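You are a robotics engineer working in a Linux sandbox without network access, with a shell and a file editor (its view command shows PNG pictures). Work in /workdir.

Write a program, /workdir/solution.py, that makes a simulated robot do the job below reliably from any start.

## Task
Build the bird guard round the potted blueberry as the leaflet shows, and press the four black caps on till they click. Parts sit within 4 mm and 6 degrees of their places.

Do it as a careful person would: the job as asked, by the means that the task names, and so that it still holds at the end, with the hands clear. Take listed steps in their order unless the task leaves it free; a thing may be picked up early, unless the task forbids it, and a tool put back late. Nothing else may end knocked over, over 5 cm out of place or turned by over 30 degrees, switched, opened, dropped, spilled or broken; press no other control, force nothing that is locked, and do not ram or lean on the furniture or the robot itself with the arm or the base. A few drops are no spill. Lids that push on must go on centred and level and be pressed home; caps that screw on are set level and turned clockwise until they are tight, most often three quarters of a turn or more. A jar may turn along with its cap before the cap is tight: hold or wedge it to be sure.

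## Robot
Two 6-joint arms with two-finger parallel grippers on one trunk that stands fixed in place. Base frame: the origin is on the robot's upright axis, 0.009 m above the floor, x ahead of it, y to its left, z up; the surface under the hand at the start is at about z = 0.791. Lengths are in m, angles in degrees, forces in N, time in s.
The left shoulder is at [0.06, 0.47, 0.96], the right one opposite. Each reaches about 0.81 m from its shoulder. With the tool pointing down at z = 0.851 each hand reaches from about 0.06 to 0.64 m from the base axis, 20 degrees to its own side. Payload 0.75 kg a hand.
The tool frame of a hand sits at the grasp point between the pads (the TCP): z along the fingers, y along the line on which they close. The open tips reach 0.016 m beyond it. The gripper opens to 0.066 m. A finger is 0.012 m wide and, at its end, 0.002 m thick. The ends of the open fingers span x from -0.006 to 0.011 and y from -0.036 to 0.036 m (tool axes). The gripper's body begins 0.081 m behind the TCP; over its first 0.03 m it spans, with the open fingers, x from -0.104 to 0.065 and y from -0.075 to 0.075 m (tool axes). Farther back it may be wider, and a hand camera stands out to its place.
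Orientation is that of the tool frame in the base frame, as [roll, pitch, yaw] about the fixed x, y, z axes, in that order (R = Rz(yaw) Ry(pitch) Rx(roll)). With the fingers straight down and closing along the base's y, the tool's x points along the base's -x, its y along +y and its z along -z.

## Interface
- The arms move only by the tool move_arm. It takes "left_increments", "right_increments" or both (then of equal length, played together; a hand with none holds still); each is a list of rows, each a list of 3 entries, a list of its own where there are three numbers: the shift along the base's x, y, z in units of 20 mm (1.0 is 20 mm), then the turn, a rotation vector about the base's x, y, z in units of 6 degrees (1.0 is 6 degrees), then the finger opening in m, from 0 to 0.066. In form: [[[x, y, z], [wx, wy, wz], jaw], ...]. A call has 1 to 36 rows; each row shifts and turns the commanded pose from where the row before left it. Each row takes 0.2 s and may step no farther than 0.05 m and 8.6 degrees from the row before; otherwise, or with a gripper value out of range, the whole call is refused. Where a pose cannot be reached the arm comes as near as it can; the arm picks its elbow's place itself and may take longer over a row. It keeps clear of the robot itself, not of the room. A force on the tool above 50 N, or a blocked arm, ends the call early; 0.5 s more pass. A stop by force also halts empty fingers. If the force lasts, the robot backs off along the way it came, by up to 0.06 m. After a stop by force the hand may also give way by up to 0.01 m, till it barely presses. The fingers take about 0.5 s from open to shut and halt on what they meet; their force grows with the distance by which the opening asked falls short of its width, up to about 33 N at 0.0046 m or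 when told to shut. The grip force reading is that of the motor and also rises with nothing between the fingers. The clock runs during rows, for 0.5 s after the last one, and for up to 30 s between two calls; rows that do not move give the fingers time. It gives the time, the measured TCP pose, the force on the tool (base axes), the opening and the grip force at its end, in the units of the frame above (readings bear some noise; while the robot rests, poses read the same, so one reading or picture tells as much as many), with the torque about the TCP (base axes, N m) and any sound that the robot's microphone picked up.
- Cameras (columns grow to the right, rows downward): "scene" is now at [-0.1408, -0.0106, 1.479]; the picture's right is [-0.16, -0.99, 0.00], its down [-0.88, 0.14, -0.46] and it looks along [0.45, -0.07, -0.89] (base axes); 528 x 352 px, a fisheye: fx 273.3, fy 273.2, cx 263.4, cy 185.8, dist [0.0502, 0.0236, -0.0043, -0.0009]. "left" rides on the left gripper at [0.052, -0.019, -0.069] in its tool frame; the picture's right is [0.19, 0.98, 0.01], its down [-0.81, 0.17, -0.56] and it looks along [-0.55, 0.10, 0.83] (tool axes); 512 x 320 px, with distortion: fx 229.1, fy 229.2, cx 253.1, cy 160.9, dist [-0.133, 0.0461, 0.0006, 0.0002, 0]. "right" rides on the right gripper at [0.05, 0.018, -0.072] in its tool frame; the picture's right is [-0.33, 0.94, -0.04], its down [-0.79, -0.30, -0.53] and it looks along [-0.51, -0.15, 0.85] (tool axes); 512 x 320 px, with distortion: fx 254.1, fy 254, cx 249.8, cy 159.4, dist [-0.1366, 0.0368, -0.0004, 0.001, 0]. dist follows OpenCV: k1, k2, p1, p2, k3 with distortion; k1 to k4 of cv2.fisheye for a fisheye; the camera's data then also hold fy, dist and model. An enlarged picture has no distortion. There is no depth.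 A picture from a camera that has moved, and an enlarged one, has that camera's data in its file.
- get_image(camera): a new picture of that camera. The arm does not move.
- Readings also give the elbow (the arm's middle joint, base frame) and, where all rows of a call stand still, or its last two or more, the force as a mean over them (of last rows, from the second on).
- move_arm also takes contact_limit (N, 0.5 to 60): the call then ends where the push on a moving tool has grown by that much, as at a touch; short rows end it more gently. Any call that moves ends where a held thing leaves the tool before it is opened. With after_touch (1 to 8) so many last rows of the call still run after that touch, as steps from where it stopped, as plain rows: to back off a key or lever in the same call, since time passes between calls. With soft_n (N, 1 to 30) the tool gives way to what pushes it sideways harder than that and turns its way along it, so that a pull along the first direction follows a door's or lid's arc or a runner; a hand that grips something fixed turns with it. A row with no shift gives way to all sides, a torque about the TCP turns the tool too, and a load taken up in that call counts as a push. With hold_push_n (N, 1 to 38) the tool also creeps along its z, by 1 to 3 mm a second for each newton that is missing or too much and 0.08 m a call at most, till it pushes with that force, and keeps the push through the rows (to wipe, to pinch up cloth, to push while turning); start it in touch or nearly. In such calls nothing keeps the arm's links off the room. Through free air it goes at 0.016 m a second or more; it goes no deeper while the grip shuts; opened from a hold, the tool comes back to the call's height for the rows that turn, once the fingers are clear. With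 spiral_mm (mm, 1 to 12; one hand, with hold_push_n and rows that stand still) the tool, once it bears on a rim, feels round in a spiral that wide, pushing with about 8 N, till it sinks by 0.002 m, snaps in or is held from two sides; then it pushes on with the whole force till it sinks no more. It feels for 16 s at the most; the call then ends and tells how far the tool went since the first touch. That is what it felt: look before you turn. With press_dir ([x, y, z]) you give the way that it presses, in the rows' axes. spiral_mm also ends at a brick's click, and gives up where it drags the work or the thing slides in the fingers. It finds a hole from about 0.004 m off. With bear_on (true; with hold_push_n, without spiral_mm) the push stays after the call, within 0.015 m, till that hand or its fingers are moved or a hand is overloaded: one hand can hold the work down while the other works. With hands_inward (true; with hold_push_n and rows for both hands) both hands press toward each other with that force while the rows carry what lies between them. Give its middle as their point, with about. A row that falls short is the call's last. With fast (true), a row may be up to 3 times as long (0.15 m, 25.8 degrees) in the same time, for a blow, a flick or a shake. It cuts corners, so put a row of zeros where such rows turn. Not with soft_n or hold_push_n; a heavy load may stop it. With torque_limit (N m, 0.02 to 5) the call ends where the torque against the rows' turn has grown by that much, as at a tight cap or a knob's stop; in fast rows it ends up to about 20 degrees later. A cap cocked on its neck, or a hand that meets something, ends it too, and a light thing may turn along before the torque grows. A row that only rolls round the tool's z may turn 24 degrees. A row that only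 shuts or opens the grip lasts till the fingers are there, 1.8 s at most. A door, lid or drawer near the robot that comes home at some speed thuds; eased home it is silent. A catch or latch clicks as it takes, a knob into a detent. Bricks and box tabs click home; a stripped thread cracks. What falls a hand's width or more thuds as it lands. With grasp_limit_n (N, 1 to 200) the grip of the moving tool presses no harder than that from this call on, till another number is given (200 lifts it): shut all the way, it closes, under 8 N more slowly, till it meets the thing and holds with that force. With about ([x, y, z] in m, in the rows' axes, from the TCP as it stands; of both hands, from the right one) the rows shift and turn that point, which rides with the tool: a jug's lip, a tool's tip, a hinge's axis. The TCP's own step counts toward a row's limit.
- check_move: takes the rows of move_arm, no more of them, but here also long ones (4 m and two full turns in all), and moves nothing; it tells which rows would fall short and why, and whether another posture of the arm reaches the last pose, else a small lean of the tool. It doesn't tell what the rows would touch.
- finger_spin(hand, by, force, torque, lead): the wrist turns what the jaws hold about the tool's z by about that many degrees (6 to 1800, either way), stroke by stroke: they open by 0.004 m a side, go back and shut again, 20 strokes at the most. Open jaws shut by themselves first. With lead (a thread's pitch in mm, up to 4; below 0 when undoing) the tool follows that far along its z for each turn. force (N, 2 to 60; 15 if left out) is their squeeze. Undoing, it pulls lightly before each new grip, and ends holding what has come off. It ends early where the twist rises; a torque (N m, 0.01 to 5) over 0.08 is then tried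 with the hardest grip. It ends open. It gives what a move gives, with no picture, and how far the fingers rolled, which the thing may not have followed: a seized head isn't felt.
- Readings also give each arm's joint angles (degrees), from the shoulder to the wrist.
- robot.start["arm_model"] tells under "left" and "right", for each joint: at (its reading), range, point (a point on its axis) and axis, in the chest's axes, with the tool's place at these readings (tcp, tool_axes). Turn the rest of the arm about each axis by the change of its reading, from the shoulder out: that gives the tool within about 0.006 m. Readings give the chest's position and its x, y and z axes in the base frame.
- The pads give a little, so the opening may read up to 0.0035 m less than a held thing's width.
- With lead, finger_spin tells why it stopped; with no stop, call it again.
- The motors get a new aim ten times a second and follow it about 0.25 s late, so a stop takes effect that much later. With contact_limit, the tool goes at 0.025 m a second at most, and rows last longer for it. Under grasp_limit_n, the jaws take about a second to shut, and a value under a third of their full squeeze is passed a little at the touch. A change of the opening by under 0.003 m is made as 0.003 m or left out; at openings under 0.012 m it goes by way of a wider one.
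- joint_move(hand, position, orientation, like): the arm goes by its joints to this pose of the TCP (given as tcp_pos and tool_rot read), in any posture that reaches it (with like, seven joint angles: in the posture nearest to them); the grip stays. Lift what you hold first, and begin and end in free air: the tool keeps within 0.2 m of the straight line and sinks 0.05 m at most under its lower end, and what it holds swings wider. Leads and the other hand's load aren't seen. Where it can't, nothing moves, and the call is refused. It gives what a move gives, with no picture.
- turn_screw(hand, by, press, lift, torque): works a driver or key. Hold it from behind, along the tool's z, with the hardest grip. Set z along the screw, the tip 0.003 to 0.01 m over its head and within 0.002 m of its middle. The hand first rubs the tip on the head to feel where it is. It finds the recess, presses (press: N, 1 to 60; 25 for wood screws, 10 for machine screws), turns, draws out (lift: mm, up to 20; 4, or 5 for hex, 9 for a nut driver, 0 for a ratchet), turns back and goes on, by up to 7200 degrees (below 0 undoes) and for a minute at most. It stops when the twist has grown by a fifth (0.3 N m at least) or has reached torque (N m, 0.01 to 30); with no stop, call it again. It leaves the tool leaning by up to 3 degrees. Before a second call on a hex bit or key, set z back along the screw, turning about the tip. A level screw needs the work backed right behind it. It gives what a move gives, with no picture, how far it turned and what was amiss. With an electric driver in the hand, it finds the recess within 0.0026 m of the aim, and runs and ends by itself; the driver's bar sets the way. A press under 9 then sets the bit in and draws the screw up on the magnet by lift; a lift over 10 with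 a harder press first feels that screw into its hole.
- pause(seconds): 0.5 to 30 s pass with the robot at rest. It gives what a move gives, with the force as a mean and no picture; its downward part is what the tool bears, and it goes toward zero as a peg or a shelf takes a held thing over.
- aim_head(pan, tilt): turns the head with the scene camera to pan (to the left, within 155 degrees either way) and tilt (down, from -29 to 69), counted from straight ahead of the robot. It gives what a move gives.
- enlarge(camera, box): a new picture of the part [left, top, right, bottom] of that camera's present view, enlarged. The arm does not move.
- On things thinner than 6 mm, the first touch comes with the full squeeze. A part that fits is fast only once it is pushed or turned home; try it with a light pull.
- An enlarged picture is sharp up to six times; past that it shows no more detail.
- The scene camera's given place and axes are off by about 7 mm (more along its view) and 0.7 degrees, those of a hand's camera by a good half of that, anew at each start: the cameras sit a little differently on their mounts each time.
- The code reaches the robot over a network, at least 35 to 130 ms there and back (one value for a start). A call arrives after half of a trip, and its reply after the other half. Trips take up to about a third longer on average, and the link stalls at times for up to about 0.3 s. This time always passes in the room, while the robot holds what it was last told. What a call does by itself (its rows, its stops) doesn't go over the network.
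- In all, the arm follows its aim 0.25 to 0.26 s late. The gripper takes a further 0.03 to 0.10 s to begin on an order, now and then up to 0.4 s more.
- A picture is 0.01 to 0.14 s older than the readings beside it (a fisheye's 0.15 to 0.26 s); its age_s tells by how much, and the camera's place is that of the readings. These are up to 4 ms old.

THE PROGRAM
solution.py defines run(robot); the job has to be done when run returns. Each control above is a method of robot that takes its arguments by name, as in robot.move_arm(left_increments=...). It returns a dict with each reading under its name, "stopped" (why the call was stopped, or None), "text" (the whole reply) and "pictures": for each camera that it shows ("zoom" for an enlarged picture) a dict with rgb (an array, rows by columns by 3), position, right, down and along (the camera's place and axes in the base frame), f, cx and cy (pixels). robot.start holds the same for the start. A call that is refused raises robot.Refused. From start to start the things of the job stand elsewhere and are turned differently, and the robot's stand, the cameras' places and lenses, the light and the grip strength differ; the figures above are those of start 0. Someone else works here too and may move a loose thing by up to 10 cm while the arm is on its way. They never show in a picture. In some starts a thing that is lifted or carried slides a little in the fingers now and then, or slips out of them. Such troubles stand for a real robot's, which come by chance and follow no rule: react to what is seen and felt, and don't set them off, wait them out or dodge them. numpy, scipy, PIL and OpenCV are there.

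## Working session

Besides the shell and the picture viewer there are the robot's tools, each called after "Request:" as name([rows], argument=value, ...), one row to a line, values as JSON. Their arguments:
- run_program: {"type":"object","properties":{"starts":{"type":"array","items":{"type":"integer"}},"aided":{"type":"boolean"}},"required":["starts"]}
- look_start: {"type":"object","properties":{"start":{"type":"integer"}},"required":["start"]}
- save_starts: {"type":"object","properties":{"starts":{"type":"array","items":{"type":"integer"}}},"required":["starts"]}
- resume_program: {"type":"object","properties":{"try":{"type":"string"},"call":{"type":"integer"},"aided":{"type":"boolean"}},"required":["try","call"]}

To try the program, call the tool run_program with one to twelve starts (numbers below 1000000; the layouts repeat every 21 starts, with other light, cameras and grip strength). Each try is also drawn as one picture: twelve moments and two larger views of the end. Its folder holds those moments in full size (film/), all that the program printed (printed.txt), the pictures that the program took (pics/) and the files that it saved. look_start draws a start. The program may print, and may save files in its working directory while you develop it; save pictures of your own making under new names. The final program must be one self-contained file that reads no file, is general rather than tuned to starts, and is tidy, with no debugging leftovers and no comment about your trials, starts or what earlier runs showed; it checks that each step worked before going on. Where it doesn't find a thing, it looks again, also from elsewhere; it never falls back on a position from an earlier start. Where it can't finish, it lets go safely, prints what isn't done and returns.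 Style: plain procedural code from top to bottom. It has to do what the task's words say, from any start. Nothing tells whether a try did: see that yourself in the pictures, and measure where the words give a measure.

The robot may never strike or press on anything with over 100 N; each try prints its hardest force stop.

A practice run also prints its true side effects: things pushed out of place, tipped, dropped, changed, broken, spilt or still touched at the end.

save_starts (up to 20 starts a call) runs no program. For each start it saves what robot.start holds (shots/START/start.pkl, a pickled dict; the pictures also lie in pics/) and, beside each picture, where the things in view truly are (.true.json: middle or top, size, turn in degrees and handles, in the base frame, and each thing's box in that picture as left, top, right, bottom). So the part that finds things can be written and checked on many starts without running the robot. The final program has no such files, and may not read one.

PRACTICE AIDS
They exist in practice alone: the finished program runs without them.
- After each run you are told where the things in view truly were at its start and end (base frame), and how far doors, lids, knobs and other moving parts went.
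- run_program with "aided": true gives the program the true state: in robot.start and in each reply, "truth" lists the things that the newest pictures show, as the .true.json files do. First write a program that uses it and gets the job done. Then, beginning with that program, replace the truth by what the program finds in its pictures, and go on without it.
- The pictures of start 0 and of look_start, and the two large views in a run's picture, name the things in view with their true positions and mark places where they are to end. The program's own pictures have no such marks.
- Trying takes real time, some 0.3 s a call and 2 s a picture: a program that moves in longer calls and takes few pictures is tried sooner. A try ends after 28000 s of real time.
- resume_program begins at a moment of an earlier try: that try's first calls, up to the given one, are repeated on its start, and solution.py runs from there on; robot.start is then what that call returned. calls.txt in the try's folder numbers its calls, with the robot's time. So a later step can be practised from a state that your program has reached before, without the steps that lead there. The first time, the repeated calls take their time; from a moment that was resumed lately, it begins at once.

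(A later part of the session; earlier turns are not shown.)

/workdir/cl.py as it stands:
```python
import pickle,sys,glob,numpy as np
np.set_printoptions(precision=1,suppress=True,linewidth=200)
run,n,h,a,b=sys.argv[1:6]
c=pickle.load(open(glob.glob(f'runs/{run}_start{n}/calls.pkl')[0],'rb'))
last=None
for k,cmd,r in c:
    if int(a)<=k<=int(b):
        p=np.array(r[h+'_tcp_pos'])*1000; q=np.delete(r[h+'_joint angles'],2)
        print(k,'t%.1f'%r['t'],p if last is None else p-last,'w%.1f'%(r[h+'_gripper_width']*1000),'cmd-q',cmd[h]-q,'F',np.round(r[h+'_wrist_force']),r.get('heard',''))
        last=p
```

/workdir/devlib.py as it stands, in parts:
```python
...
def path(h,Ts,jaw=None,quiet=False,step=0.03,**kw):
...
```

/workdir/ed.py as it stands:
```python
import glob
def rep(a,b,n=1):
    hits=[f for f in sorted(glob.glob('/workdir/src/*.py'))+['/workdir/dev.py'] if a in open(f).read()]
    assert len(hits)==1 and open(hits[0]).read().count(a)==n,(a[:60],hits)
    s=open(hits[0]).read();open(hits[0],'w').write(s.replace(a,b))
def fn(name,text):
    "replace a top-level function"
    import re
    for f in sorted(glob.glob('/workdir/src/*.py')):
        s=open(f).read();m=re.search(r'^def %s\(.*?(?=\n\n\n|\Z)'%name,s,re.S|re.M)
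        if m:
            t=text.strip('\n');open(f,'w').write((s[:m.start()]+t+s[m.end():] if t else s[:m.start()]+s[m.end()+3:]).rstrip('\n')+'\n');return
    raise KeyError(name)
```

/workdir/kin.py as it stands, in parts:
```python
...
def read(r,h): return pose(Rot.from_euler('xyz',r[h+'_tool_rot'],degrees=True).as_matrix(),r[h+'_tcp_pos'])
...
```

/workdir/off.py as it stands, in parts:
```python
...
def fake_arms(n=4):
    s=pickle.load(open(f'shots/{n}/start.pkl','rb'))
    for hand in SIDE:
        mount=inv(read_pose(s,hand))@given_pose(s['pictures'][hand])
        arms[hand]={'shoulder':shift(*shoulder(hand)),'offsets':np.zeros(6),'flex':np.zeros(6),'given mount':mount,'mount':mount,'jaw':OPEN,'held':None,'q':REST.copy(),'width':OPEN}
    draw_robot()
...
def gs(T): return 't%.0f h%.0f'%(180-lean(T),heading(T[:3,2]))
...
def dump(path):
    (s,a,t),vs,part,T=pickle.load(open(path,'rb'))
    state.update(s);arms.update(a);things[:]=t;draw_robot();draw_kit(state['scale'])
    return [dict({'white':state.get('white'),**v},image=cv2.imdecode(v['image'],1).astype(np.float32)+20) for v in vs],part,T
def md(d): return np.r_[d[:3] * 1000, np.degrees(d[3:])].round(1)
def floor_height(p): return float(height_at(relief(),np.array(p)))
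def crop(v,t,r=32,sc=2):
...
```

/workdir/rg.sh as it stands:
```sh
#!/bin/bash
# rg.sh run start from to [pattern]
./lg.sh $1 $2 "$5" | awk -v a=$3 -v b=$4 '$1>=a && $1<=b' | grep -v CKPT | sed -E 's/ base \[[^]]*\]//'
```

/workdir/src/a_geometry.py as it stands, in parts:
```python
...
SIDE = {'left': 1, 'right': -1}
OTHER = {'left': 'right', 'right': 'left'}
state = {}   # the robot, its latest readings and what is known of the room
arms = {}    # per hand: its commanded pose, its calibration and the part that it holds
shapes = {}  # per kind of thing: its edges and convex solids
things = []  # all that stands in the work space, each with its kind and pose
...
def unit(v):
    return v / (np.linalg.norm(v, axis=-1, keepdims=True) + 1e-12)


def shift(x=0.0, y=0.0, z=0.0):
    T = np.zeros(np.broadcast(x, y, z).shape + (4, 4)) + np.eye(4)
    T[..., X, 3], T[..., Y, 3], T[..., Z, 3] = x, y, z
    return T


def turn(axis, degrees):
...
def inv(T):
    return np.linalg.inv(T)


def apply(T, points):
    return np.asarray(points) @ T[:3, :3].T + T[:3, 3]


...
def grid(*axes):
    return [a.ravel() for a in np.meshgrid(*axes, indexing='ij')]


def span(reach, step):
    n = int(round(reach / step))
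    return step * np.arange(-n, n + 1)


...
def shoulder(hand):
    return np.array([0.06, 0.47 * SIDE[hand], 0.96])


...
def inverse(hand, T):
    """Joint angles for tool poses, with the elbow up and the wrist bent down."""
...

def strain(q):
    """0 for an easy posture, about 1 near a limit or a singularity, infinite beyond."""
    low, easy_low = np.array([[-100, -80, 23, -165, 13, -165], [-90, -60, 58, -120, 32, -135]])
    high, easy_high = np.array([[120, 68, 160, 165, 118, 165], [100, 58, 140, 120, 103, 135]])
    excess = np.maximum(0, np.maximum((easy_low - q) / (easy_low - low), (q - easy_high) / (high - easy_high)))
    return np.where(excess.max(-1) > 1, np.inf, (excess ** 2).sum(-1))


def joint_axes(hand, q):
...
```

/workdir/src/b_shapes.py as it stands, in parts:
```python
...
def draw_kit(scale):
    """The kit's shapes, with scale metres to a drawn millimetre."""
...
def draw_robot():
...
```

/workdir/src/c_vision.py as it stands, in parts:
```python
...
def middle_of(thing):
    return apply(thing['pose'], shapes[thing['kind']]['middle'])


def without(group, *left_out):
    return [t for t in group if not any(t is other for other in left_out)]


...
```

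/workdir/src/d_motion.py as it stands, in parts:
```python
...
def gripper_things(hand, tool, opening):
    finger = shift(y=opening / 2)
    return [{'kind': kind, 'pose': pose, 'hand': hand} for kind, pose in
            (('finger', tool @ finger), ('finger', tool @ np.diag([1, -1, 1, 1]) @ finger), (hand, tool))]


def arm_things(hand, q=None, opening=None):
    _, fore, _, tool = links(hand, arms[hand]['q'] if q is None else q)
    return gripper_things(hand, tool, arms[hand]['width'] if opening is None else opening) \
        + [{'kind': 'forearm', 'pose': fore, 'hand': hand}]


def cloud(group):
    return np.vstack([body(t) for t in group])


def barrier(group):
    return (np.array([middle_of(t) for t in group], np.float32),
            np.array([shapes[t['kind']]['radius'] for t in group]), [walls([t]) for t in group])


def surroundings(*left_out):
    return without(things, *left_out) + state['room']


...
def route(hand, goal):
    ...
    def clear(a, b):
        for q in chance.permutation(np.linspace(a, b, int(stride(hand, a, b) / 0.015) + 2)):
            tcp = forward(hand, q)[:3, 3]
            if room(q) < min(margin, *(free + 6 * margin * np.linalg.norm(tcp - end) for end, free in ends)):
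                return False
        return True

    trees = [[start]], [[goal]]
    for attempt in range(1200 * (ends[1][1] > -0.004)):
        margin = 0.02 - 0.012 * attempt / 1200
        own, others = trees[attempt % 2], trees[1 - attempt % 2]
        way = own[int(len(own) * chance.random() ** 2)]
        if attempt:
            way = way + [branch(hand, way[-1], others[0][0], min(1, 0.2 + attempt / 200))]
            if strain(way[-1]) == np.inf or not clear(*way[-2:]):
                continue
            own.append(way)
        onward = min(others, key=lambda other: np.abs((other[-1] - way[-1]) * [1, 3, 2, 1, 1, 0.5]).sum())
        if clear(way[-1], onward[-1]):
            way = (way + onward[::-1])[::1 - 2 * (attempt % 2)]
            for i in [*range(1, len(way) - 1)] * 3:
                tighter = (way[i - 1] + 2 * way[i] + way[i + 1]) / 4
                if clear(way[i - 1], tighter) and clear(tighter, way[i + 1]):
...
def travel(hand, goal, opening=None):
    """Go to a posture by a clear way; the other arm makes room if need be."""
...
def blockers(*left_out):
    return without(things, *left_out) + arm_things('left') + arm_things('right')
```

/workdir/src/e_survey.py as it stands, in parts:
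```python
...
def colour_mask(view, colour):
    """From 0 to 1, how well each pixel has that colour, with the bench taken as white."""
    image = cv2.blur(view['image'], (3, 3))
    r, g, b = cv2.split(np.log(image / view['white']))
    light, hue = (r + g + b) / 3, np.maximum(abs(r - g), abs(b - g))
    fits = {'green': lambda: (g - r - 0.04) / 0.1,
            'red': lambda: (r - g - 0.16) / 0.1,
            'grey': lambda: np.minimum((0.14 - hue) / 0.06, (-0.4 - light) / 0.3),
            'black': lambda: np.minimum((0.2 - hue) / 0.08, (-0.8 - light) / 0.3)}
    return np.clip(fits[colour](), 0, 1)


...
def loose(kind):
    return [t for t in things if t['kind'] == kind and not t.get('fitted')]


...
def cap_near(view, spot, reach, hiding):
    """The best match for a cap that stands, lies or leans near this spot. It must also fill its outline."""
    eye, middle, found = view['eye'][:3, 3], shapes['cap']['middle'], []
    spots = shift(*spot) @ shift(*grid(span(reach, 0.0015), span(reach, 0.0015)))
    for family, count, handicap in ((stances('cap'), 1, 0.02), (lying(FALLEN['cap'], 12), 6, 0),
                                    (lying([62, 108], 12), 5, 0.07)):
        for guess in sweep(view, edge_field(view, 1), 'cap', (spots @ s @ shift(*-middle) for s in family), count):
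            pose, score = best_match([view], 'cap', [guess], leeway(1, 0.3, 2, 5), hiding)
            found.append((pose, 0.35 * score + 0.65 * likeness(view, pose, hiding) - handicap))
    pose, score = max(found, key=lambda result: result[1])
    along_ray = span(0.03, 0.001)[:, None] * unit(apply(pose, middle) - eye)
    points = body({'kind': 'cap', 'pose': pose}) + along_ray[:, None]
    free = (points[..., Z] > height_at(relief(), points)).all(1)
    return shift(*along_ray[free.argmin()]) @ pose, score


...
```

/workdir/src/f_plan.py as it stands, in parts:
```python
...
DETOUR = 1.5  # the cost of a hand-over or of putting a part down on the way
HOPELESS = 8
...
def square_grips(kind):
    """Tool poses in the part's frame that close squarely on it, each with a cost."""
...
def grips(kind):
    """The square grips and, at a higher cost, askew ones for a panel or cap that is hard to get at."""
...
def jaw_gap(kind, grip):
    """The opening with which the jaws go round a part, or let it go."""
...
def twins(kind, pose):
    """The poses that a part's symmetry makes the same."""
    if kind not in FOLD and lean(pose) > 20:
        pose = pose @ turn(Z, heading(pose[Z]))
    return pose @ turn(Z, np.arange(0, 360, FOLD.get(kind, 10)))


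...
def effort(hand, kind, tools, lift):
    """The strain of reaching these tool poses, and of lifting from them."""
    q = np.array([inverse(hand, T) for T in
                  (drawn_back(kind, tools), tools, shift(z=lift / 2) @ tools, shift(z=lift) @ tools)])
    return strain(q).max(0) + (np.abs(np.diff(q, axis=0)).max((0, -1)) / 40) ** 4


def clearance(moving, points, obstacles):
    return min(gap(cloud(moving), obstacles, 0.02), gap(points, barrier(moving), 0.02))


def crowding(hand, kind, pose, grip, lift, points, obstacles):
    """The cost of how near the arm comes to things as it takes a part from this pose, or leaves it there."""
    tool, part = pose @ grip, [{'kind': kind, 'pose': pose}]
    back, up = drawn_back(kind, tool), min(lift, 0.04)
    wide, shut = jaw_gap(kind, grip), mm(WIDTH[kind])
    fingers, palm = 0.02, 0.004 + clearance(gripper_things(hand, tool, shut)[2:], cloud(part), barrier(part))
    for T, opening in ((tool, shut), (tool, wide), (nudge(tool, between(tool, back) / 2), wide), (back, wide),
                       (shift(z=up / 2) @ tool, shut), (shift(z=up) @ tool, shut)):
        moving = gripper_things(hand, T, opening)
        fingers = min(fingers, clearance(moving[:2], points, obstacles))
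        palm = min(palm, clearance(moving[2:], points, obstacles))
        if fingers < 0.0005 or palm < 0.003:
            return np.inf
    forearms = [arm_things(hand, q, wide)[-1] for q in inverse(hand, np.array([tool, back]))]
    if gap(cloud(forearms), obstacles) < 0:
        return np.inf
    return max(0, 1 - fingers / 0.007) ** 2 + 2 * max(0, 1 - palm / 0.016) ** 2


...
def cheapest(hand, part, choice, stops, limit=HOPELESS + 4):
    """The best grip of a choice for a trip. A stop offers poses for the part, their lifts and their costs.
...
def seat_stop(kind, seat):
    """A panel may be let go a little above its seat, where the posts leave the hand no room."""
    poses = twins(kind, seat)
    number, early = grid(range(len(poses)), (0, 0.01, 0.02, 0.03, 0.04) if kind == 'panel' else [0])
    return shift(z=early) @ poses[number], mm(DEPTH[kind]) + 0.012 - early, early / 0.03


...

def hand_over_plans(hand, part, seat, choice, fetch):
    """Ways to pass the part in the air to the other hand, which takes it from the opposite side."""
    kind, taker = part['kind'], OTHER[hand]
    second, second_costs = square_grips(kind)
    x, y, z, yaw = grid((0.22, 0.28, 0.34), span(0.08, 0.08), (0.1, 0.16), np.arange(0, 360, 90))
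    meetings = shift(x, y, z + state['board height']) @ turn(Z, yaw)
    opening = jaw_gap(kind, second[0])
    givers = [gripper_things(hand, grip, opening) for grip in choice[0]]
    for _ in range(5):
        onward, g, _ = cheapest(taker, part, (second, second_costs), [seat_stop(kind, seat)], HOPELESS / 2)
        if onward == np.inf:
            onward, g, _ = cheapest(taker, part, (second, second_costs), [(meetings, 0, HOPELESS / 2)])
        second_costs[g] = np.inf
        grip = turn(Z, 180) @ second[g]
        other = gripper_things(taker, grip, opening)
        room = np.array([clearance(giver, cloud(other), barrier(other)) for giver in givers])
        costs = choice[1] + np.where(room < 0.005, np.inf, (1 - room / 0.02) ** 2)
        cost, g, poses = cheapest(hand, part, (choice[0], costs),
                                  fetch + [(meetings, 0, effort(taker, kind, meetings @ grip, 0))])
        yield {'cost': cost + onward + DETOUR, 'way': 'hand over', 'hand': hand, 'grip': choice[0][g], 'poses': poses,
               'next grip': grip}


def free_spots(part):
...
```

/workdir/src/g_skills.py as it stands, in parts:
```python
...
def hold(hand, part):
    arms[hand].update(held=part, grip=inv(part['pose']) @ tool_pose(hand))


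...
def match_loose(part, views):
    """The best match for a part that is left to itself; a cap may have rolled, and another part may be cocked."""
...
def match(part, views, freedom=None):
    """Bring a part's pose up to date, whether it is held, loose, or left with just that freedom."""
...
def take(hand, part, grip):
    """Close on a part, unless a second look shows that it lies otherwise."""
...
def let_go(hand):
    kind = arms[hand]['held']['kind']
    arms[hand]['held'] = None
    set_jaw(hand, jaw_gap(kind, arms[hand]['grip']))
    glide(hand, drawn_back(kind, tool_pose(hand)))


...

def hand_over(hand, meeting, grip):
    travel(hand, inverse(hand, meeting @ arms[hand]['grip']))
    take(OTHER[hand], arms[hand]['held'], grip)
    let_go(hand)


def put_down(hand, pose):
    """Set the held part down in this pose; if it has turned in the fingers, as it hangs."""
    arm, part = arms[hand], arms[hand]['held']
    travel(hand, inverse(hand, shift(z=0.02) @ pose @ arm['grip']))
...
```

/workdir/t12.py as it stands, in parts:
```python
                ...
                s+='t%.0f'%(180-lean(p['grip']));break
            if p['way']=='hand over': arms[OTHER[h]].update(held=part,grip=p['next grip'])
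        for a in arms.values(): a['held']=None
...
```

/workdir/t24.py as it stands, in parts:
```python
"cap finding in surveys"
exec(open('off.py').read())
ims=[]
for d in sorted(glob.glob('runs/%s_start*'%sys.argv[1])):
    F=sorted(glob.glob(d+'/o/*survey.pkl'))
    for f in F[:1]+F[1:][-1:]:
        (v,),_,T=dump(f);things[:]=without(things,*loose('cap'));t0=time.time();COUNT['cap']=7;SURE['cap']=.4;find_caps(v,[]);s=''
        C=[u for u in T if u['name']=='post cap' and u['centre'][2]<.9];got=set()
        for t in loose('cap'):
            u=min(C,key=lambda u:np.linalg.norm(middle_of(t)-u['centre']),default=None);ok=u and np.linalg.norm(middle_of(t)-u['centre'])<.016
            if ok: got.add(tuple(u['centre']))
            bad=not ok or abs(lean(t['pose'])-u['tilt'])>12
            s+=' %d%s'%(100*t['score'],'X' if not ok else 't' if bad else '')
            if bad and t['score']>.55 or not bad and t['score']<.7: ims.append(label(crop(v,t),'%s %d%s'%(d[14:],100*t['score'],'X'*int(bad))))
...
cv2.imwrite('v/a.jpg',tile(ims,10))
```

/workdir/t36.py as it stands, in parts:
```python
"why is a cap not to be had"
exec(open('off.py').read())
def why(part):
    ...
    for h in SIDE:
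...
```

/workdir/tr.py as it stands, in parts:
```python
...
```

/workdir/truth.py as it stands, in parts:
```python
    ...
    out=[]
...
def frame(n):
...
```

```bash
cd /workdir && sed -n 48,66p src/c_vision.py; W=200 ./rg.sh 020 14 618 632; python3 cl.py 020 14 left 619 631 | cut -c1-190; W=200 ./rg.sh 020 13 609 613
```

```text
    return enlarged(camera, np.clip((pixels.min(0) + pixels.max(0)) / 2, half, size - half), half, distance)


def overview():
    """One sharp view of the whole work space, blended from enlarged pictures."""
    lens = state['lens']['scene']
    whole = {'camera': 'scene', 'eye': camera_pose('scene'), 'f': 1200, 'centre': np.array([770, 470])}
    total = np.full((940, 1540, 4), 1e-6, np.float32) * np.float32([200, 200, 200, 1])
    for offset in zip(*grid((-102, 0, 102), (-54, 48))):
        tile = enlarged('scene', np.add([lens['cx'], lens['cy']], offset), 58, 1)
        weight = np.outer(*[np.bartlett(n) for n in tile['image'].shape[:2]]).astype(np.float32)
        total += cv2.warpPerspective(np.dstack([tile['image'] * weight[..., None], weight]),
                                     projection(whole)[:, :3] @ inv(projection(tile)[:, :3]), total.shape[1::-1])
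    whole['image'] = total[..., :3] / total[..., 3:]
    whole['white'] = np.float32(np.percentile(whole['image'][300:800:4, ::4], 80, axis=(0, 1)))
    return whole


def projection(view):
618 survey sc71 ca84
618 plan left put down 3.0 grip [-10.8 0 20.9] t115 [[28,59,43,3,40,29],[39,32,91,38,42,-76]]
621 match cap sl 0.47 [-0.2 -0.3 0.1 -0.1 0 0.6] err [-10.9 -2.3 11.9] lean 82.8/84
631 SETBACK the left hand missed the cap ['take']
619 t850.9 [646.1 149.5 879.1] w38.1 cmd-q [ 0.2 -0.7 -0.6 -0.1 -0.7  0.6] F [-16.   9.   2.] 
622 t853.4 [  8.6  -4.4 -11.2] w38.1 cmd-q [ 0.4 -0.8 -0.7 -0.7  0.1  0.9] F [-19.  11.   1.] 
623 t854.9 [ 17.3 -14.2 -27. ] w38.1 cmd-q [-0.  -0.9 -0.5 -0.4 -0.   0.3] F [-20.  12.   1.] 
624 t855.7 [1.1 1.1 3.6] w38.1 cmd-q [-0.2 -2.6 -0.1  0.3 -0.2 -0.1] F [ 26. -13.  -5.] 
625 t856.6 [-1.5 -1.5 -4.9] w38.1 cmd-q [-0.2 -1.1 -0.1 -0.2 -0.4  0.1] F [-21.  12.   2.] 
626 t857.3 [1.7 0.5 2.6] w38.1 cmd-q [-0.2 -3.1  0.8 -0.  -0.9  0. ] F [ 27. -14.  -5.] 
627 t858.1 [-1.1  0.4  2.1] w38.1 cmd-q [-0.2 -2.7 -0.2  0.1 -0.3  0.2] F [ 27. -15.  -4.] 
628 t858.8 [ 0.5 -0.9 -0.4] w38.1 cmd-q [-0.2 -0.5 -0.8 -0.1  0.1 -0.1] F [-2.  0.  4.] 
629 t859.8 [ 0.5  1.8 -1.9] w0.0 cmd-q [ 0.1 -0.9 -0.5 -0.3 -0.4  0.3] F [-9.  4.  2.] 
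630 t861.2 [-0.2  0.4 -0.4] w39.1 cmd-q [ 0.1 -0.9 -0.5 -0.2 -0.5  0.2] F [-6.  4. -1.] 
631 t863.1 [-26.1  15.3  38.4] w39.1 cmd-q [-0.1 -3.   0.2 -0.2 -0.5  0.3] F [ 21. -12.  -4.] 
609 survey sc74 ca75
609 plan left put down 6.6 grip [4 -3.1 32.4] t15 [[27,66,42,51,31,-43],[56,43,69,10,57,-129]]
612 match cap sl 0.77 [-3.3 -2 2.1 -22.3 9 -28.2] err [0.6 -6.5 -0.9] lean 83.7/84
612 took left cap False width 40.9 0.0 
612 SETBACK no hand can take the cap to its place ['plan']
```

View /workdir/runs/020_start14/o/0621_cap.jpg

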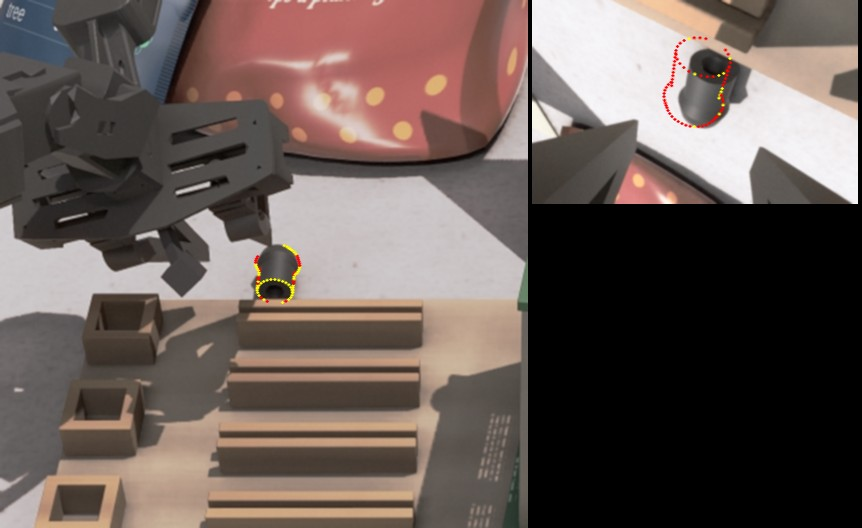

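```bash
cd /workdir && python3 - <<'EOF'
from ed import *
rep("""    whole['white'] = np.float32(np.percentile(whole['image'][300:800:4, ::4], 80, axis=(0, 1)))
""","""    bench = np.percentile(whole['image'][300:800:4, ::4], 80, axis=(0, 1))
    whole['white'] = np.float32(0.6 * bench + 0.4 * bench.mean())  # some of the bench's tint is its own
""")
rep('''"""From 0 to 1, how well each pixel has that colour, with the bench taken as white."""''','''"""From 0 to 1, how well each pixel has that colour."""''')
rep("""    along_ray = span(0.03, 0.001)[:, None] * unit(apply(pose, middle) - eye)
""","""    along_ray = span(0.03, 0.001)[:, None] * unit(eye - apply(pose, middle))
""")
rep("""    return shift(*along_ray[free.argmin()]) @ pose, score""","""    return shift(*along_ray[free.argmax()]) @ pose, score""")
EOF
cat > t40.py <<'EOF'
exec(open('t36.py').read().split("if __name__")[0])
vs,part,T=dump('runs/020_start14/o/0621_cap.pkl');u=[u for u in T if u['name']=='post cap' and u['centre'][2]<.9][0]
for v in vs:
    P,s=cap_near(v,middle_of(part),.021,blockers(part));print(v['camera'],1000*(middle_of(dict(part,pose=P))-u['centre']),s)
P,s=match_loose(part,vs);print(1000*(middle_of(dict(part,pose=P))-u['centre']),s)
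vs,part,T=dump('runs/020_start13/o/0612_cap.pkl');match(part,vs);print(middle_of(part),gs(part['pose']),things[0]['pose'][:3,3]);why(part)
vs,part,T=dump('runs/020_start14/o/0644_survey.pkl');part=loose('cap')[0];print(middle_of(part),gs(part['pose']),things[0]['pose'][:3,3]);why(part)
EOF
python3 t40.py; (python3 t24.py 020 > /tmp/t24_020.txt 2>&1 &)
```

```text
scene [ 0.82 -0.42  1.64] 0.741712653051687
left [-1.93  1.17  1.7 ] 0.483538786069456
[ 0.9  -0.41  1.69] 0.8273779774360916
[0.67 0.05 0.81] t97 h75 [ 0.5  -0.1   0.81]
left 326
right 0
0
[-0.9   2.64] left 4.635174741281055 t50 h-43 y52 -1
[1.37 0.59] left 5.252288990742065 t47 h-29 y72 inf
[-2.09  0.17] left 4.609621928440713 t52 h-48 y59 -1
[-0.4   0.14] left 4.531484435241921 t54 h-47 y56 -1
[-3.48  4.07] left 4.805772800412427 t51 h-48 y62 -1
[0.69 0.07 0.82] t97 h-13 [ 0.51 -0.11  0.82]
left 137
right 0
0
[-1.45  4.34] left 3.8705062095173384 t51 h-45 y59 -1
[-1.78 10.41] left 3.864988480040412 t47 h-35 y75 -1
[-0.04 -0.73] left 1.6381134840320555 t53 h-21 y76 -1
[-3.3   0.23] left 4.18739648917242 t49 h-19 y91 -1
[ 1.25 -1.8 ] left 3.3855699517006124 t51 h-22 y76 -1
```

```bash
cd /workdir && cat > t36.py <<'EOF'
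"why is a cap not to be had"
exec(open('off.py').read())
def worst(m,part):
    R=[]
    for t in surroundings(part):
        for i,pl in enumerate(shapes[t['kind']]['planes']):
            P=apply(inv(t['pose']),cloud(m));R.append(((P@pl[:,:3].T+pl[:,3]).max(1).min(),t['kind']+str(i)))
    R.sort();return ' '.join('%s:%.0f'%(n,1000*d) for d,n in R[:2] if d<.006)
def why(part,n=6):
    G,C=grips('cap');poses=twins('cap',part['pose']);points,obst=cloud(without(things,part)),barrier(surroundings(part));R=[]
    for h in SIDE:
        tools=poses@G[:,None];sound=(tools[...,Z,Z]<.1)&(np.abs(tools[...,Z,Y])<.4);e=np.full(sound.shape,np.inf);e[sound]=effort(h,'cap',tools[sound],.035)
        print(h,np.isfinite(e).sum())
        for g,s in zip(*np.nonzero(np.isfinite(e))):
            m=gripper_things(h,tools[g,s],jaw_gap('cap',G[g]));f,p=clearance(m[:2],points,obst),clearance(m[2:],points,obst)
            R.append((min(f-.0005,p-.003),f,p,h,e[g,s],C[g],g,s,tools[g,s]))
    R.sort(reverse=True,key=lambda r:r[0])
    for _,f,p,h,e,c,g,s,T in R[:n]:
        m=arm_things(h,inverse(h,T),jaw_gap('cap',G[g]))
        print('%.1f+%.1f'%(e,c),gs(T),'roll%.0f'%np.degrees(np.arcsin(T[Z,Y])),inverse(h,T).round(),'F',worst(m[:2],part),'P',worst(m[2:3],part),'A',worst(m[3:],part),'%.1f'%crowding(h,'cap',poses[s],G[g],.035,points,obst))
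EOF
sed -i 's/exec(open(.t36.py.).read().split("if __name__")\[0\])/exec(open("t36.py").read())/' t40.py; python3 t40.py | tail -18; cat /tmp/t24_020.txt
```

```text
[0.67 0.05 0.81] t97 h75 [ 0.5  -0.1   0.81]
left 326
right 0
1.1+3.5 t50 h-43 roll1 [ 32.  66.  40.  20.  26. -27.] F board8:-1 board0:2 P board7:3 board8:6 A  inf
1.5+3.8 t47 h-29 roll-5 [ 36.  68.  35. -10.  31.  20.] F bench0:1 P board7:1 A  inf
1.1+3.5 t52 h-48 roll-13 [ 30.  66.  41.  33.  26. -25.] F bench0:-2 board8:5 P board7:0 A  inf
1.0+3.5 t54 h-47 roll-8 [ 31.  65.  44.  36.  22. -34.] F bench0:-0 board8:0 P board7:0 board0:3 A  inf
1.3+3.5 t51 h-48 roll-16 [ 30.  67.  38.  29.  29. -16.] F bench0:-3 P board7:4 A  inf
1.1+3.5 t55 h-45 roll-4 [ 31.  64.  47.  40.  19. -42.] F board8:-3 bench0:2 P board0:-1 board7:1 A  inf
[0.69 0.07 0.82] t97 h-13 [ 0.51 -0.11  0.82]
left 137
right 0
1.1+2.8 t51 h-45 roll-17 [ 28.  66.  37.  27.  30. -12.] F bench0:-1 board8:6 P board8:4 A  inf
1.4+2.5 t47 h-35 roll-20 [31. 67. 33.  5. 33. 21.] F bench0:-2 board0:3 P  A  inf
0.9+0.7 t53 h-21 roll-10 [ 35.  65.  41. -27.  24.  45.] F board8:-0 bench0:0 P board7:-1 board0:2 A  inf
1.4+2.8 t49 h-19 roll-21 [ 35.  67.  33. -22.  34.  58.] F board8:-3 bench0:-3 P board8:0 A  inf
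0.9+2.5 t51 h-22 roll-10 [ 35.  65.  39. -22.  27.  41.] F bench0:1 board8:3 P board7:-2 A  inf
0.8+3.0 t54 h-47 roll-5 [ 28.  65.  41.  38.  26. -41.] F board8:-4 board0:2 P board8:-1 board0:-0 A  inf
```

```bash
cd /workdir && cat /tmp/t24_020.txt; python3 - <<'EOF'
exec(open('off.py').read())
fake_arms()
R={}
for n in sorted(int(d.split('/')[-1]) for d in glob.glob('shots/*')):
    try: c,z,yaw,k,_,T=frame(n)
    except Exception as e: continue
    C=[]
    for t in T:
        if t['name']=='post cap' and not any(np.allclose(t['centre'],o,atol=.005) for o in C): C.append(t['centre'])
    D=sorted([(min(np.linalg.norm((p-shoulder(h))[:2]) for h in SIDE),p) for p in map(np.array,C)],key=lambda r:-r[0])
    R.setdefault(n%21,[]).append('%d[%d] %s'%(n,len(C),' '.join('(%d,%d)d%d'%(1000*p[0],1000*p[1],1000*d) for d,p in D if d>.66)))
for l in sorted(R): print(l,' | '.join(R[l]))
EOF
```

```text
0 0[4]  | 21[4]  | 42[4] 
1 1[5] (707,153)d720 (683,147)d701 | 22[5] (707,153)d720 (683,147)d701 | 43[5] (707,153)d720 (683,147)d701
2 2[9]  | 23[9]  | 44[9] 
3 3[6]  | 24[6]  | 45[6] 
4 4[4] (709,319)d666 | 25[4] (709,319)d666 | 46[4] (709,319)d666
5 5[4] 
6 6[6]  | 27[6]  | 48[6] 
7 7[4] (694,191)d692 | 49[4] (694,191)d692
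9 9[5]  | 30[5] 
10 31[4] 
11 32[4] 
12 12[4]  | 33[4] 
13 13[5] (731,35)d799 (672,57)d738 | 34[5] (731,35)d799 (672,57)d738 | 55[5] (731,35)d799 (672,57)d738 | 76[5] (731,35)d799 (672,57)d738
14 14[6] (681,128)d708 | 35[6] (681,128)d708 | 56[6] (681,128)d708
15 15[6]  | 36[6] 
16 16[5]  | 37[5] 
18 18[7] (621,67)d690 (624,84)d683 (613,79)d677 | 39[7] (621,67)d690 (624,84)d683 (613,79)d677 | 60[7] (621,67)d690 (624,84)d683 (613,79)d677
19 19[4]  | 40[4] 
20 41[3] 
```

```bash
cd /workdir; cat /tmp/t24_020.txt; pgrep -fa t24; python3 tr.py 020 13 cap 0 700 .9 | cut -c1-200 | head -12
```

```text
0/o/0065  82 80 78 69 missed [] 13s
1/o/0066  77 74 72 63 55X 53X missed [] 11s
13/o/0066  87 86 76 55X missed [(0.674, 0.058, 0.808)] 9s
13/o/0629  74 50X missed [] 10s
14/o/0065  86 85 76 54X missed [(0.681, 0.128, 0.821)] 10s
14/o/0662  80 54X 50X missed [] 10s
18/o/0065  88 78 78 50X missed [(0.613, 0.079, 0.818)] 10s
18/o/0572  83 54X missed [] 11s
2/o/0065  85 79 75 missed [(0.331, 0.056, 0.823)] 10s
2/o/0575  51X missed [(0.331, 0.056, 0.823)] 9s
31/o/0064  82 58t missed [(0.613, 0.257, 0.814), (0.511, 0.355, 0.814)] 10s
31/o/0560  63t 51X 50X missed [] 10s
4/o/0065  55X missed [(0.66, 0.245, 0.815), (0.43, 0.387, 0.814), (0.714, 0.328, 0.815), (0.456, 0.407, 0.814)] 10s
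4/o/0642  57X 51X missed [(0.66, 0.245, 0.815), (0.43, 0.387, 0.815), (0.456, 0.407, 0.815), (0.714, 0.328, 0.815)] 10s
6/o/0064  58X missed [(0.631, 0.212, 0.815), (0.409, 0.333, 0.815), (0.631, 0.299, 0.815), (0.468, 0.344, 0.815)] 10s
6/o/0587  81 58X 55X missed [(0.631, 0.299, 0.815)] 10s
7/o/0065  86 83 54X 52X missed [(0.694, 0.191, 0.809), (0.629, 0.269, 0.809)] 10s
66 [0.408, 0.057, 0.82] 159.0 84
66 [0.44, 0.281, 0.808] 100.0 84
66 [0.321, 0.182, 0.808] -112.0 84
66 [0.674, 0.058, 0.808] -10.0 84
503 [0.368, 0.102, 0.844] -151.0 7
509 [0.366, 0.104, 0.824] -149.0 0
```

```bash
cd /workdir && python3 - <<'EOF'
s=open('off.py').read()
s=s.replace("""    state.update(s);arms.update(a);things[:]=t;draw_robot();draw_kit(state['scale'])
    return [dict(""","""    state.update(s);arms.update(a);things[:]=t;draw_robot();draw_kit(state['scale'])
    for v in vs:
        if 'white' in v and int(path.split('runs/')[1][:3])<=20: v['white']=np.float32(.6*v['white']+.4*v['white'].mean())
    return [dict(""")
open('off.py','w').write(s)
EOF
(python3 t24.py 019 > /tmp/t24_019.txt 2>&1; cp v/a.jpg v/a19.jpg) & python3 t24.py 020; wait; cat /tmp/t24_019.txt; cat t31.py
```

```text
0/o/0065  82 80 78 68 missed [] 22s
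1/o/0066  77 74 73 63 53X missed [] 17s
13/o/0066  87 86 76 57X missed [(0.674, 0.058, 0.808)] 19s
13/o/0629  74 missed [] 17s
14/o/0065  86 85 76 54X missed [(0.681, 0.128, 0.821)] 20s
14/o/0662  80 54X 50X missed [] 20s
18/o/0065  88 78 78 52X missed [(0.613, 0.079, 0.818)] 16s
18/o/0572  83 50X missed [] 19s
2/o/0065  85 79 75 missed [(0.331, 0.056, 0.823)] 20s
2/o/0575  84 50X missed [] 22s
31/o/0064  82 60t 56X 54X 53X missed [(0.613, 0.257, 0.814), (0.511, 0.355, 0.814)] 18s
31/o/0560  62t 56X 53X 52X missed [] 20s
4/o/0065  59X 55X 52 missed [(0.66, 0.245, 0.815), (0.714, 0.328, 0.815), (0.456, 0.407, 0.814)] 21s
4/o/0642  84 81 76 68 56X 53X 51X missed [] 23s
6/o/0064  77 57X 53X missed [(0.631, 0.212, 0.815), (0.631, 0.299, 0.815), (0.468, 0.344, 0.815)] 19s
6/o/0587  85 81 55X 52X 50X missed [] 10s
7/o/0065  86 83 54X 52X missed [(0.694, 0.191, 0.809), (0.629, 0.269, 0.809)] 9s
12/o/0064  80 73 72 71 56X missed [] 19s
12/o/0725  80 69 missed [] 21s
15/o/0064  87 82 79 54X missed [(0.535, 0.298, 0.803)] 16s
15/o/0565  79 52X missed [] 19s
16/o/0065  85 85 81 missed [(0.573, 0.364, 0.81)] 17s
21/o/0065  85 79 79 74 52X 51X missed [] 18s
21/o/0427  80 79 79 74 missed [] 22s
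23/o/0064  84 79 76 71 50X missed [] 22s
23/o/0645  84 56X missed [] 19s
25/o/0065  77 52X 52 missed [(0.668, 0.246, 0.814), (0.709, 0.319, 0.815)] 21s
25/o/0609  51X missed [] 21s
3/o/0065  82 73 63t 53X missed [] 19s
3/o/0702  64t missed [] 21s
5/o/0066  80 78 74 72 55X missed [] 18s
9/o/0066  82 81 81 57 51X missed [] 19s
"survey regression"
exec(open('off.py').read())
for f in sorted(glob.glob(sys.argv[1])):
    (v,),_,T=dump(f);old=[t for t in things if not t.get('fitted') and t['kind']!='board'];things[:]=without(things,*old);t0=time.time();survey(v)
    new=[t for t in things if not t.get('fitted') and t['kind']!='board']
    print(f[9:-11],*['%s%d%s'%(t['kind'][:2],100*t['score'],'' if any(o['kind']==t['kind'] and np.linalg.norm(middle_of(o)-middle_of(t))<.006 for o in old) else '*') for t in new],len(old),len(new),'%.0fs'%(time.time()-t0),flush=True)
```

```bash
cd /workdir && python3 - <<'EOF'
from ed import *
fn('strain','''
def strain(q):
    """0 for an easy posture, about 4 close to a limit or a singularity, infinite beyond."""
    low, easy_low = np.array([[-100, -80, 24, -165, 13, -165], [-90, -60, 58, -120, 32, -135]])
    high, easy_high = np.array([[120, 68, 160, 165, 119, 167], [100, 58, 140, 120, 103, 135]])
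    excess = np.maximum(0, np.maximum((easy_low - q) / (easy_low - low), (q - easy_high) / (high - easy_high)))
    return np.where(excess.max(-1) > 1.15, np.inf, (excess ** 2 + 3 * np.minimum(excess, 1.05) ** 8).sum(-1))
''')
rep("            if strain(way[-1]) == np.inf or not clear(*way[-2:]):","            if strain(way[-1]) > 5 or not clear(*way[-2:]):")
rep("""        if fingers < 0.0005 or palm < 0.003:
            return np.inf""","""        if fingers < -0.001 or palm < 0.0005:
            return np.inf""")
rep("""    return max(0, 1 - fingers / 0.007) ** 2 + 2 * max(0, 1 - palm / 0.016) ** 2""",
"""    tight = np.maximum(0, [1 - fingers / 0.007, 1.2 - palm / 0.014])
    return np.sum(tight ** 2 + tight ** 8)""")
rep("""        onward, g, _ = cheapest(taker, part, (second, second_costs), [seat_stop(kind, seat)], HOPELESS / 2)
        if onward == np.inf:
            onward, g, _ = cheapest(taker, part, (second, second_costs), [(meetings, 0, HOPELESS / 2)])""",
"""        onward, g, _ = cheapest(taker, part, (second, second_costs), [seat_stop(kind, seat)], HOPELESS)
        if onward == np.inf:
            onward, g, _ = cheapest(taker, part, (second, second_costs), [(meetings, 0, HOPELESS)])""")
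rep("'next grip': grip}","'next grip': second[g]}")
fn('hand_over','''
def hand_over(hand, meeting, grip):
    part = arms[hand]['held']
    travel(hand, inverse(hand, meeting @ arms[hand]['grip']))
    part['pose'] = part['pose'] @ turn(Z, 180)
    hold(hand, part)
    take(OTHER[hand], part, grip)
    let_go(hand)
''')
EOF
sed -i "s/if p\['way'\]=='hand over': arms\[OTHER\[h\]\].update(held=part,grip=p\['next grip'\])/if p['way']=='hand over': part['pose']=part['pose']@turn(Z,180);arms[OTHER[h]].update(held=part,grip=p['next grip'])/" t12.py
(timeout 550 python3 t12.py 0 1 2 3 4 5 6 7 9 > /tmp/a.txt 2>&1 &) ; timeout 550 python3 t12.py 31 32 12 13 14 15 16 18 19 41 > /tmp/b.txt 2>&1; sleep 5; cat /tmp/a.txt /tmp/b.txt | cut -c1-170
```

```text
== 31 [ 0.47 -0.03  0.81] yaw 1 move [0. 0.] 0 0.3s
Traceback (most recent call last):
  File "/workdir/t12.py", line 12, in <module>
    try: p=plan(parts,P@seat)
           ~~~~^^^^^^^^^^^^^^
  File "/workdir/src/f_plan.py", line 262, in plan
    plans += [dict(p, part=trip[1]) for p in detours(*trip)]
                                             ~~~~~~~^^^^^^^
  File "/workdir/src/f_plan.py", line 199, in hand_over_plans
    'next grip': second[g]}
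                 ~~~~~~^^^
IndexError: index 113 is out of bounds for axis 0 with size 48
```

```bash
cd /workdir && pkill -f t12.py; python3 - <<'EOF'
from ed import *
fn('hand_over_plans','''
def hand_over_plans(hand, part, seat, choice, fetch):
    """Ways to pass the part in the air to the other hand, which takes it from the opposite side."""
    kind, taker = part['kind'], OTHER[hand]
    second, second_costs = square_grips(kind)
    x, y, z, yaw = grid((0.22, 0.28, 0.34), span(0.08, 0.08), (0.1, 0.16), np.arange(0, 360, 90))
    meetings = shift(x, y, z + state['board height']) @ turn(Z, yaw)
    opening = jaw_gap(kind, second[0])
    givers = [gripper_things(hand, grip, opening) for grip in choice[0]]
    for _ in range(5):
        onward, s, _ = cheapest(taker, part, (second, second_costs), [seat_stop(kind, seat)], HOPELESS)
        if onward == np.inf:  # then the part has to be handed back, to a better grip
            onward, s, _ = cheapest(taker, part, (second, second_costs), [(meetings, 0, HOPELESS)])
        second_costs[s] = np.inf
        opposite = turn(Z, 180) @ second[s]
        other = gripper_things(taker, opposite, opening)
        room = np.array([clearance(giver, cloud(other), barrier(other)) for giver in givers])
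        costs = choice[1] + np.where(room < 0.005, np.inf, (1 - room / 0.02) ** 2)
        cost, g, poses = cheapest(hand, part, (choice[0], costs),
                                  fetch + [(meetings, 0, effort(taker, kind, meetings @ opposite, 0))])
        yield {'cost': cost + onward + DETOUR, 'way': 'hand over', 'hand': hand, 'grip': choice[0][g], 'poses': poses,
               'next grip': second[s]}
''')
EOF
timeout 500 python3 t12.py 0 1 2 3 4 5 6 7 9 > /tmp/a.txt 2>&1 & timeout 500 python3 t12.py 31 32 12 13 14 15 16 18 19 41 > /tmp/b.txt 2>&1; wait; cat /tmp/a.txt /tmp/b.txt | cut -c1-170
```

```text
== 0 [ 0.54 -0.02  0.8 ] yaw 4 move [-15. -30.] -16 0.2s
 saucer Rs0.2 t15 plant Rs0.1 t56
 post Ls0.9 z156t65 | Lh2.1 Rs0.2 z101t75 | Ls0.7 z156t65 | Ls0.3 z101t45
 panel Lh3.7 Rs2.2 d40t65 | Lh2.6 Rs1.0 d20t55 | Ls1.4 d40t65 | Ls2.1 d40t65
 roof Rs0.2 t38
 cap Lp3.4 Ls0.5 t85 11s | Lp5.1 Rs0.3 t45 4s | Ls0.8 t75 | Ls1.3 t55 scarer FAIL
== 1 [0.51 0.   0.81] yaw 4 move [-30.  15.] 0 0.3s
 saucer Rs0.3 t19 plant Rs0.1 t56
 post Ls0.4 z161t45 | Lh2.2 Rs0.2 z161t55 | Ls0.4 z161t45 | Ls0.3 z104t45
 panel Ls2.7 d40t65 | Lh2.7 Rs1.2 d30t55 | Ls1.0 d20t45 | Ls0.7 d10t45
 roof Rs0.4 t38
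 cap Ls3.5 t77 8s | Lp3.8 Ls1.9 t55 3s | Ls0.1 t75 | Lp5.6 Ls0.5 t85 4s scarer Rs0.0 t60
== 2 [ 0.45 -0.13  0.81] yaw 1 move [0. 0.] 0 0.2s
 saucer Rs0.2 t15 plant Rs0.3 t56
 post Rs0.5 z159t55 | Lh2.1 Rs0.1 z159t45 | Lh2.1 Rs0.3 z77t55 | Ls0.4 z159t45
 panel Lh3.0 Rs1.6 d40t65 4s | Rs0.3 d0t45 | Rs1.5 d20t55 | Ls1.7 d40t65
 roof Rs0.0 t10
 cap Ls0.5 t85 | Lp4.3 Rs0.7 t85 | Rs0.3 t55 | Rs3.4 t71 15s scarer Rs0.0 t52
== 3 [ 0.57 -0.03  0.8 ] yaw 6 move [-30. -15.] 16 0.2s
 saucer Rs0.3 t15 plant Rs0.1 t56
 post Ls0.5 z160t45 | Lh2.2 Rs0.3 z160t55 | Ls1.3 z160t65 | Ls0.3 z129t35
 panel Ls3.5 d40t65 | Lh2.4 Rs0.8 d0t45 | Lh3.0 Rs1.6 d40t65 | Ls1.7 d40t55
 roof Rs0.4 t38
 cap Ls0.1 t65 | Lp4.4 Rs1.9 t45 4s | Rs3.3 t84 4s | Ls0.5 t85 scarer Rs0.0 t52
== 4 [0.53 0.03 0.81] yaw 0 move [-30.   0.] 8 0.3s
 saucer Rs0.5 t15 plant Rs0.1 t56
 post Ls0.4 z156t45 | Lh2.3 Rs0.2 z156t55 | Ls0.4 z156t45 | Ls0.3 z101t45
 panel Ls2.5 d40t65 | Lh2.8 Rs1.3 d30t55 | Ls1.1 d30t55 | Ls0.9 d10t45
 roof Rs0.6 t45
 cap Ls0.5 t85 | Lp3.9 Rs0.0 t55 | Ls0.3 t55 | Ls4.5 t84 5s scarer Rs0.0 t60
== 5 [ 0.53 -0.06  0.82] yaw -5 move [-30.   0.] 0 0.3s
 saucer Rs0.2 t19 plant Rs0.2 t56
 post Ls1.0 z161t65 | Lh2.2 Rs0.2 z104t65 | Ls1.2 z161t65 | Ls0.3 z130t35
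 panel Lh4.7 Rs3.0 d40t65 | Lh2.2 Rs0.6 d0t45 | Ls1.8 d40t65 | Lh3.7 Rs0.5 d0t45
 roof Rs0.2 t30
 cap Ls0.1 t65 | Rs0.5 t75 | Ls0.2 t85 | Rs0.4 t95 scarer Rs0.0 t60
== 6 [ 0.5  -0.04  0.81] yaw -2 move [0. 0.] 0 0.3s
 saucer Rs0.2 t15 plant Rs0.2 t56
 post Ls0.6 z156t55 | Lh2.1 Rs0.2 z156t45 | Ls0.6 z156t55 | Ls0.3 z101t45
 panel Lh4.9 Rs3.2 d40t75 | Lh2.2 Rs0.6 d0t45 | Ls1.5 d40t65 | Ls1.4 d40t65
 roof Rs0.2 t30
 cap Ls4.2 t64 4s | Lp1.7 Rs0.0 t45 | Ls0.5 t85 | Ls1.1 t95 scarer Rs0.0 t60
== 7 [0.48 0.   0.81] yaw -2 move [0. 0.] 0 0.3s
 saucer Rs0.3 t15 plant Rs0.3 t56
 post Ls0.4 z160t45 | Lh2.3 Rs0.2 z160t55 | Ls0.4 z160t45 | Ls0.3 z103t45
 panel Lh5.7 Rs4.0 d40t75 4s | Lh2.7 Rs1.3 d30t55 | Ls1.0 d20t45 | Ls1.0 d20t45
 roof Rs0.3 t38
 cap Lp5.4 Ls0.1 t65 7s | Lp1.7 Rs0.1 t65 | Ls0.2 t85 | Lp5.6 Ls0.1 t65 11s scarer Rs0.0 t68
== 9 [0.52 0.01 0.82] yaw 4 move [-30.  15.] 8 0.3s
 saucer Rs0.4 t19 plant Rs0.1 t56
 post Ls0.4 z160t45 | Lh2.2 Rs0.2 z160t55 | Ls0.4 z160t45 | Ls0.3 z103t45
 panel Ls1.7 d40t65 | Lh2.8 Rs1.3 d30t55 | Ls1.2 d30t55 | Ls0.7 d10t45
 roof Rs0.6 t45
 cap Lp2.6 Ls0.1 t65 3s | Rs3.4 t77 3s | Rs0.1 t65 | Ls0.1 t75 scarer Rs0.0 t68
== 31 [ 0.47 -0.03  0.81] yaw 1 move [0. 0.] 0 0.3s
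 saucer Rs0.2 t19 plant Rs0.2 t56
 post Ls0.4 z162t55 | Lh2.2 Rs0.1 z162t45 | Ls0.4 z162t55 | Ls0.3 z105t45
 panel Ls5.6 d40t75 4s | Lh2.1 Rs0.6 d0t45 | Ls1.4 d40t65 | Ls1.1 d30t55
 roof Rs0.2 t30
 cap Ls0.1 t65 | Lp1.7 Rs0.0 t35 | Rs0.1 t65 | Ls0.2 t75 scarer Rs0.0 t60
== 32 [ 0.52 -0.16  0.82] yaw -2 move [0. 0.] 0 0.3s
 saucer Rs0.3 t15 plant Rs0.2 t56
 post Rs0.9 z160t65 | Lh2.1 Rs0.1 z160t35 | Lh2.1 Rs0.2 z78t55 | Ls1.0 z160t55
 panel Lh5.8 Rs4.2 d40t75 5s | Rs1.4 d20t45 | Lh2.9 Rs1.4 d30t55 4s | Lh4.9 Rs0.6 d10t35
 roof Rs0.1 t20
 cap Lp2.5 Rs0.0 t45 4s | Rs0.2 t85 | Rs0.5 t85 | Ls0.1 t75 scarer Rs0.0 t52
== 12 [ 0.48 -0.1   0.82] yaw -5 move [0. 0.] 0 0.3s
 saucer Rs0.2 t19 plant Rs0.2 t56
 post Lh2.6 Rs0.7 z164t65 | Lh2.1 Rs0.1 z164t45 | Ls2.1 z168t65 | Ls0.3 z106t45
 panel Lh3.6 Rs2.0 d40t65 4s | Rs2.1 d30t55 | Ls3.1 d40t65 | Ls2.1 d40t65
 roof Rs0.1 t30
 cap Ls5.8 t84 13s | Rs0.5 t85 | Ls0.7 t75 | Ls0.1 t75 scarer Rs0.0 t52
== 13 [ 0.5  -0.09  0.81] yaw -6 move [0. 0.] 0 0.2s
 saucer Rs0.3 t15 plant Rs0.4 t56
 post Lh2.6 Rs0.7 z153t65 | Lh2.1 Rs0.1 z153t45 | Lh2.1 Rs0.2 z74t55 | Ls0.4 z123t35
 panel Lh3.3 Rs1.8 d40t65 3s | Rs2.1 d30t65 | Ls2.0 d40t65 | Lh2.1 Rs0.3 d0t35
 roof Rs0.1 t30
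 cap Ls0.2 t75 | Lp1.9 Rs0.2 t65 | Ls0.2 t75 | Lp8.2 Ls0.2 t85 29s scarer Rs0.0 t52
== 14 [ 0.54 -0.11  0.82] yaw -0 move [-30.   0.] -8 0.2s
 saucer Rs0.2 t15 plant Rs0.1 t56
 post Lh2.6 Rs0.7 z159t65 | Lh2.1 Rs0.2 z102t75 | Lh2.1 Rs0.3 z77t75 | Ls0.4 z128t45
 panel Lh3.5 Rs2.0 d40t65 3s | Lh2.0 Rs0.4 d0t45 3s | Ls4.3 d40t75 | Lh2.2 Rs0.4 d0t45
 roof Rs0.1 t30
 cap Ls0.8 t85 | Lp6.0 Rs0.0 t45 | Rs0.1 t75 | Ls1.7 t75 scarer Rs0.0 t60
== 15 [ 0.45 -0.09  0.8 ] yaw -1 move [0. 0.] 0 0.2s
 saucer Rs0.2 t19 plant Rs0.6 t56
 post Ls1.0 z162t65 | Lh2.1 Rs0.1 z162t45 | Ls0.9 z162t65 | Ls0.3 z105t45
 panel Lh3.0 Rs1.6 d40t65 4s | Rs1.0 d20t45 | Ls2.1 d40t65 | Ls1.4 d40t65
 roof Rs0.1 t20
 cap Ls0.2 t65 | Lp1.7 Rs0.1 t65 | Lp2.4 Rs0.1 t65 5s | Ls0.2 t85 scarer Rs0.0 t52
== 16 [ 0.53 -0.03  0.81] yaw -6 move [0. 0.] 0 0.3s
 saucer Rs0.4 t15 plant Rs0.3 t56
 post Ls0.8 z153t65 | Lh2.4 Rs0.2 z153t55 | Ls1.3 z153t65 | Ls0.3 z123t35
 panel Lh6.0 Rs4.5 d40t75 | Lh2.6 Rs1.0 d20t55 | Ls1.4 d40t65 | Ls4.2 d40t65
 roof Rs0.3 t38
 cap Ls0.8 t85 | Lp1.7 Rs0.0 t45 | Rs0.1 t65 | Ls0.5 t85 scarer Rs0.0 t60
== 18 [ 0.49 -0.09  0.82] yaw 1 move [0. 0.] 0 0.2s
 saucer Rs0.2 t15 plant Rs0.2 t56
 post Ls1.9 z156t65 | Lh2.1 Rs0.1 z156t45 | Ls1.0 z156t65 | Ls0.4 z126t45
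 panel Lh4.6 Rs3.1 d40t75 5s | Rs1.9 d30t65 | Lh3.1 Rs1.6 d40t65 3s | Ls1.5 d40t65
 roof Rs0.1 t30
 cap Ls0.1 t75 | Lp1.9 Rs0.0 t45 4s | Rs0.6 t65 | Lp6.1 Ls0.2 t75 6s scarer Rs0.0 t60
== 19 [0.49 0.   0.82] yaw -1 move [-30.  15.] 8 0.3s
 saucer Rs0.3 t15 plant Rs0.2 t56
 post Ls0.4 z160t45 | Lh2.2 Rs0.2 z160t55 | Ls0.4 z160t45 | Ls0.3 z103t45
 panel Ls1.8 d40t65 | Lh2.7 Rs1.1 d20t55 | Ls1.1 d20t45 | Ls0.7 d10t45
 roof Rs0.3 t38
 cap Ls0.6 t85 | Lp2.8 Ls0.5 t55 4s | Rs0.4 t95 | Ls0.8 t65 scarer Rs0.0 t60
== 41 [ 0.51 -0.15  0.8 ] yaw -5 move [0. 0.] 0 0.2s
 saucer Rs0.3 t15 plant Rs0.3 t56
 post Rs0.7 z154t65 | Lh2.1 Rs0.1 z154t45 | Lh2.1 Rs0.3 z74t55 | Ls0.5 z154t75
 panel Lh3.2 Rs1.6 d30t65 3s | Rs0.8 d0t45 | Lh2.7 Rs1.0 d20t55 4s | Lh4.9 Rs0.3 d0t25
 roof Rs0.1 t20
 cap Ls3.3 t95 | Rs0.1 t75 | Rs0.2 t45 |  scarer Rs0.0 t60
```

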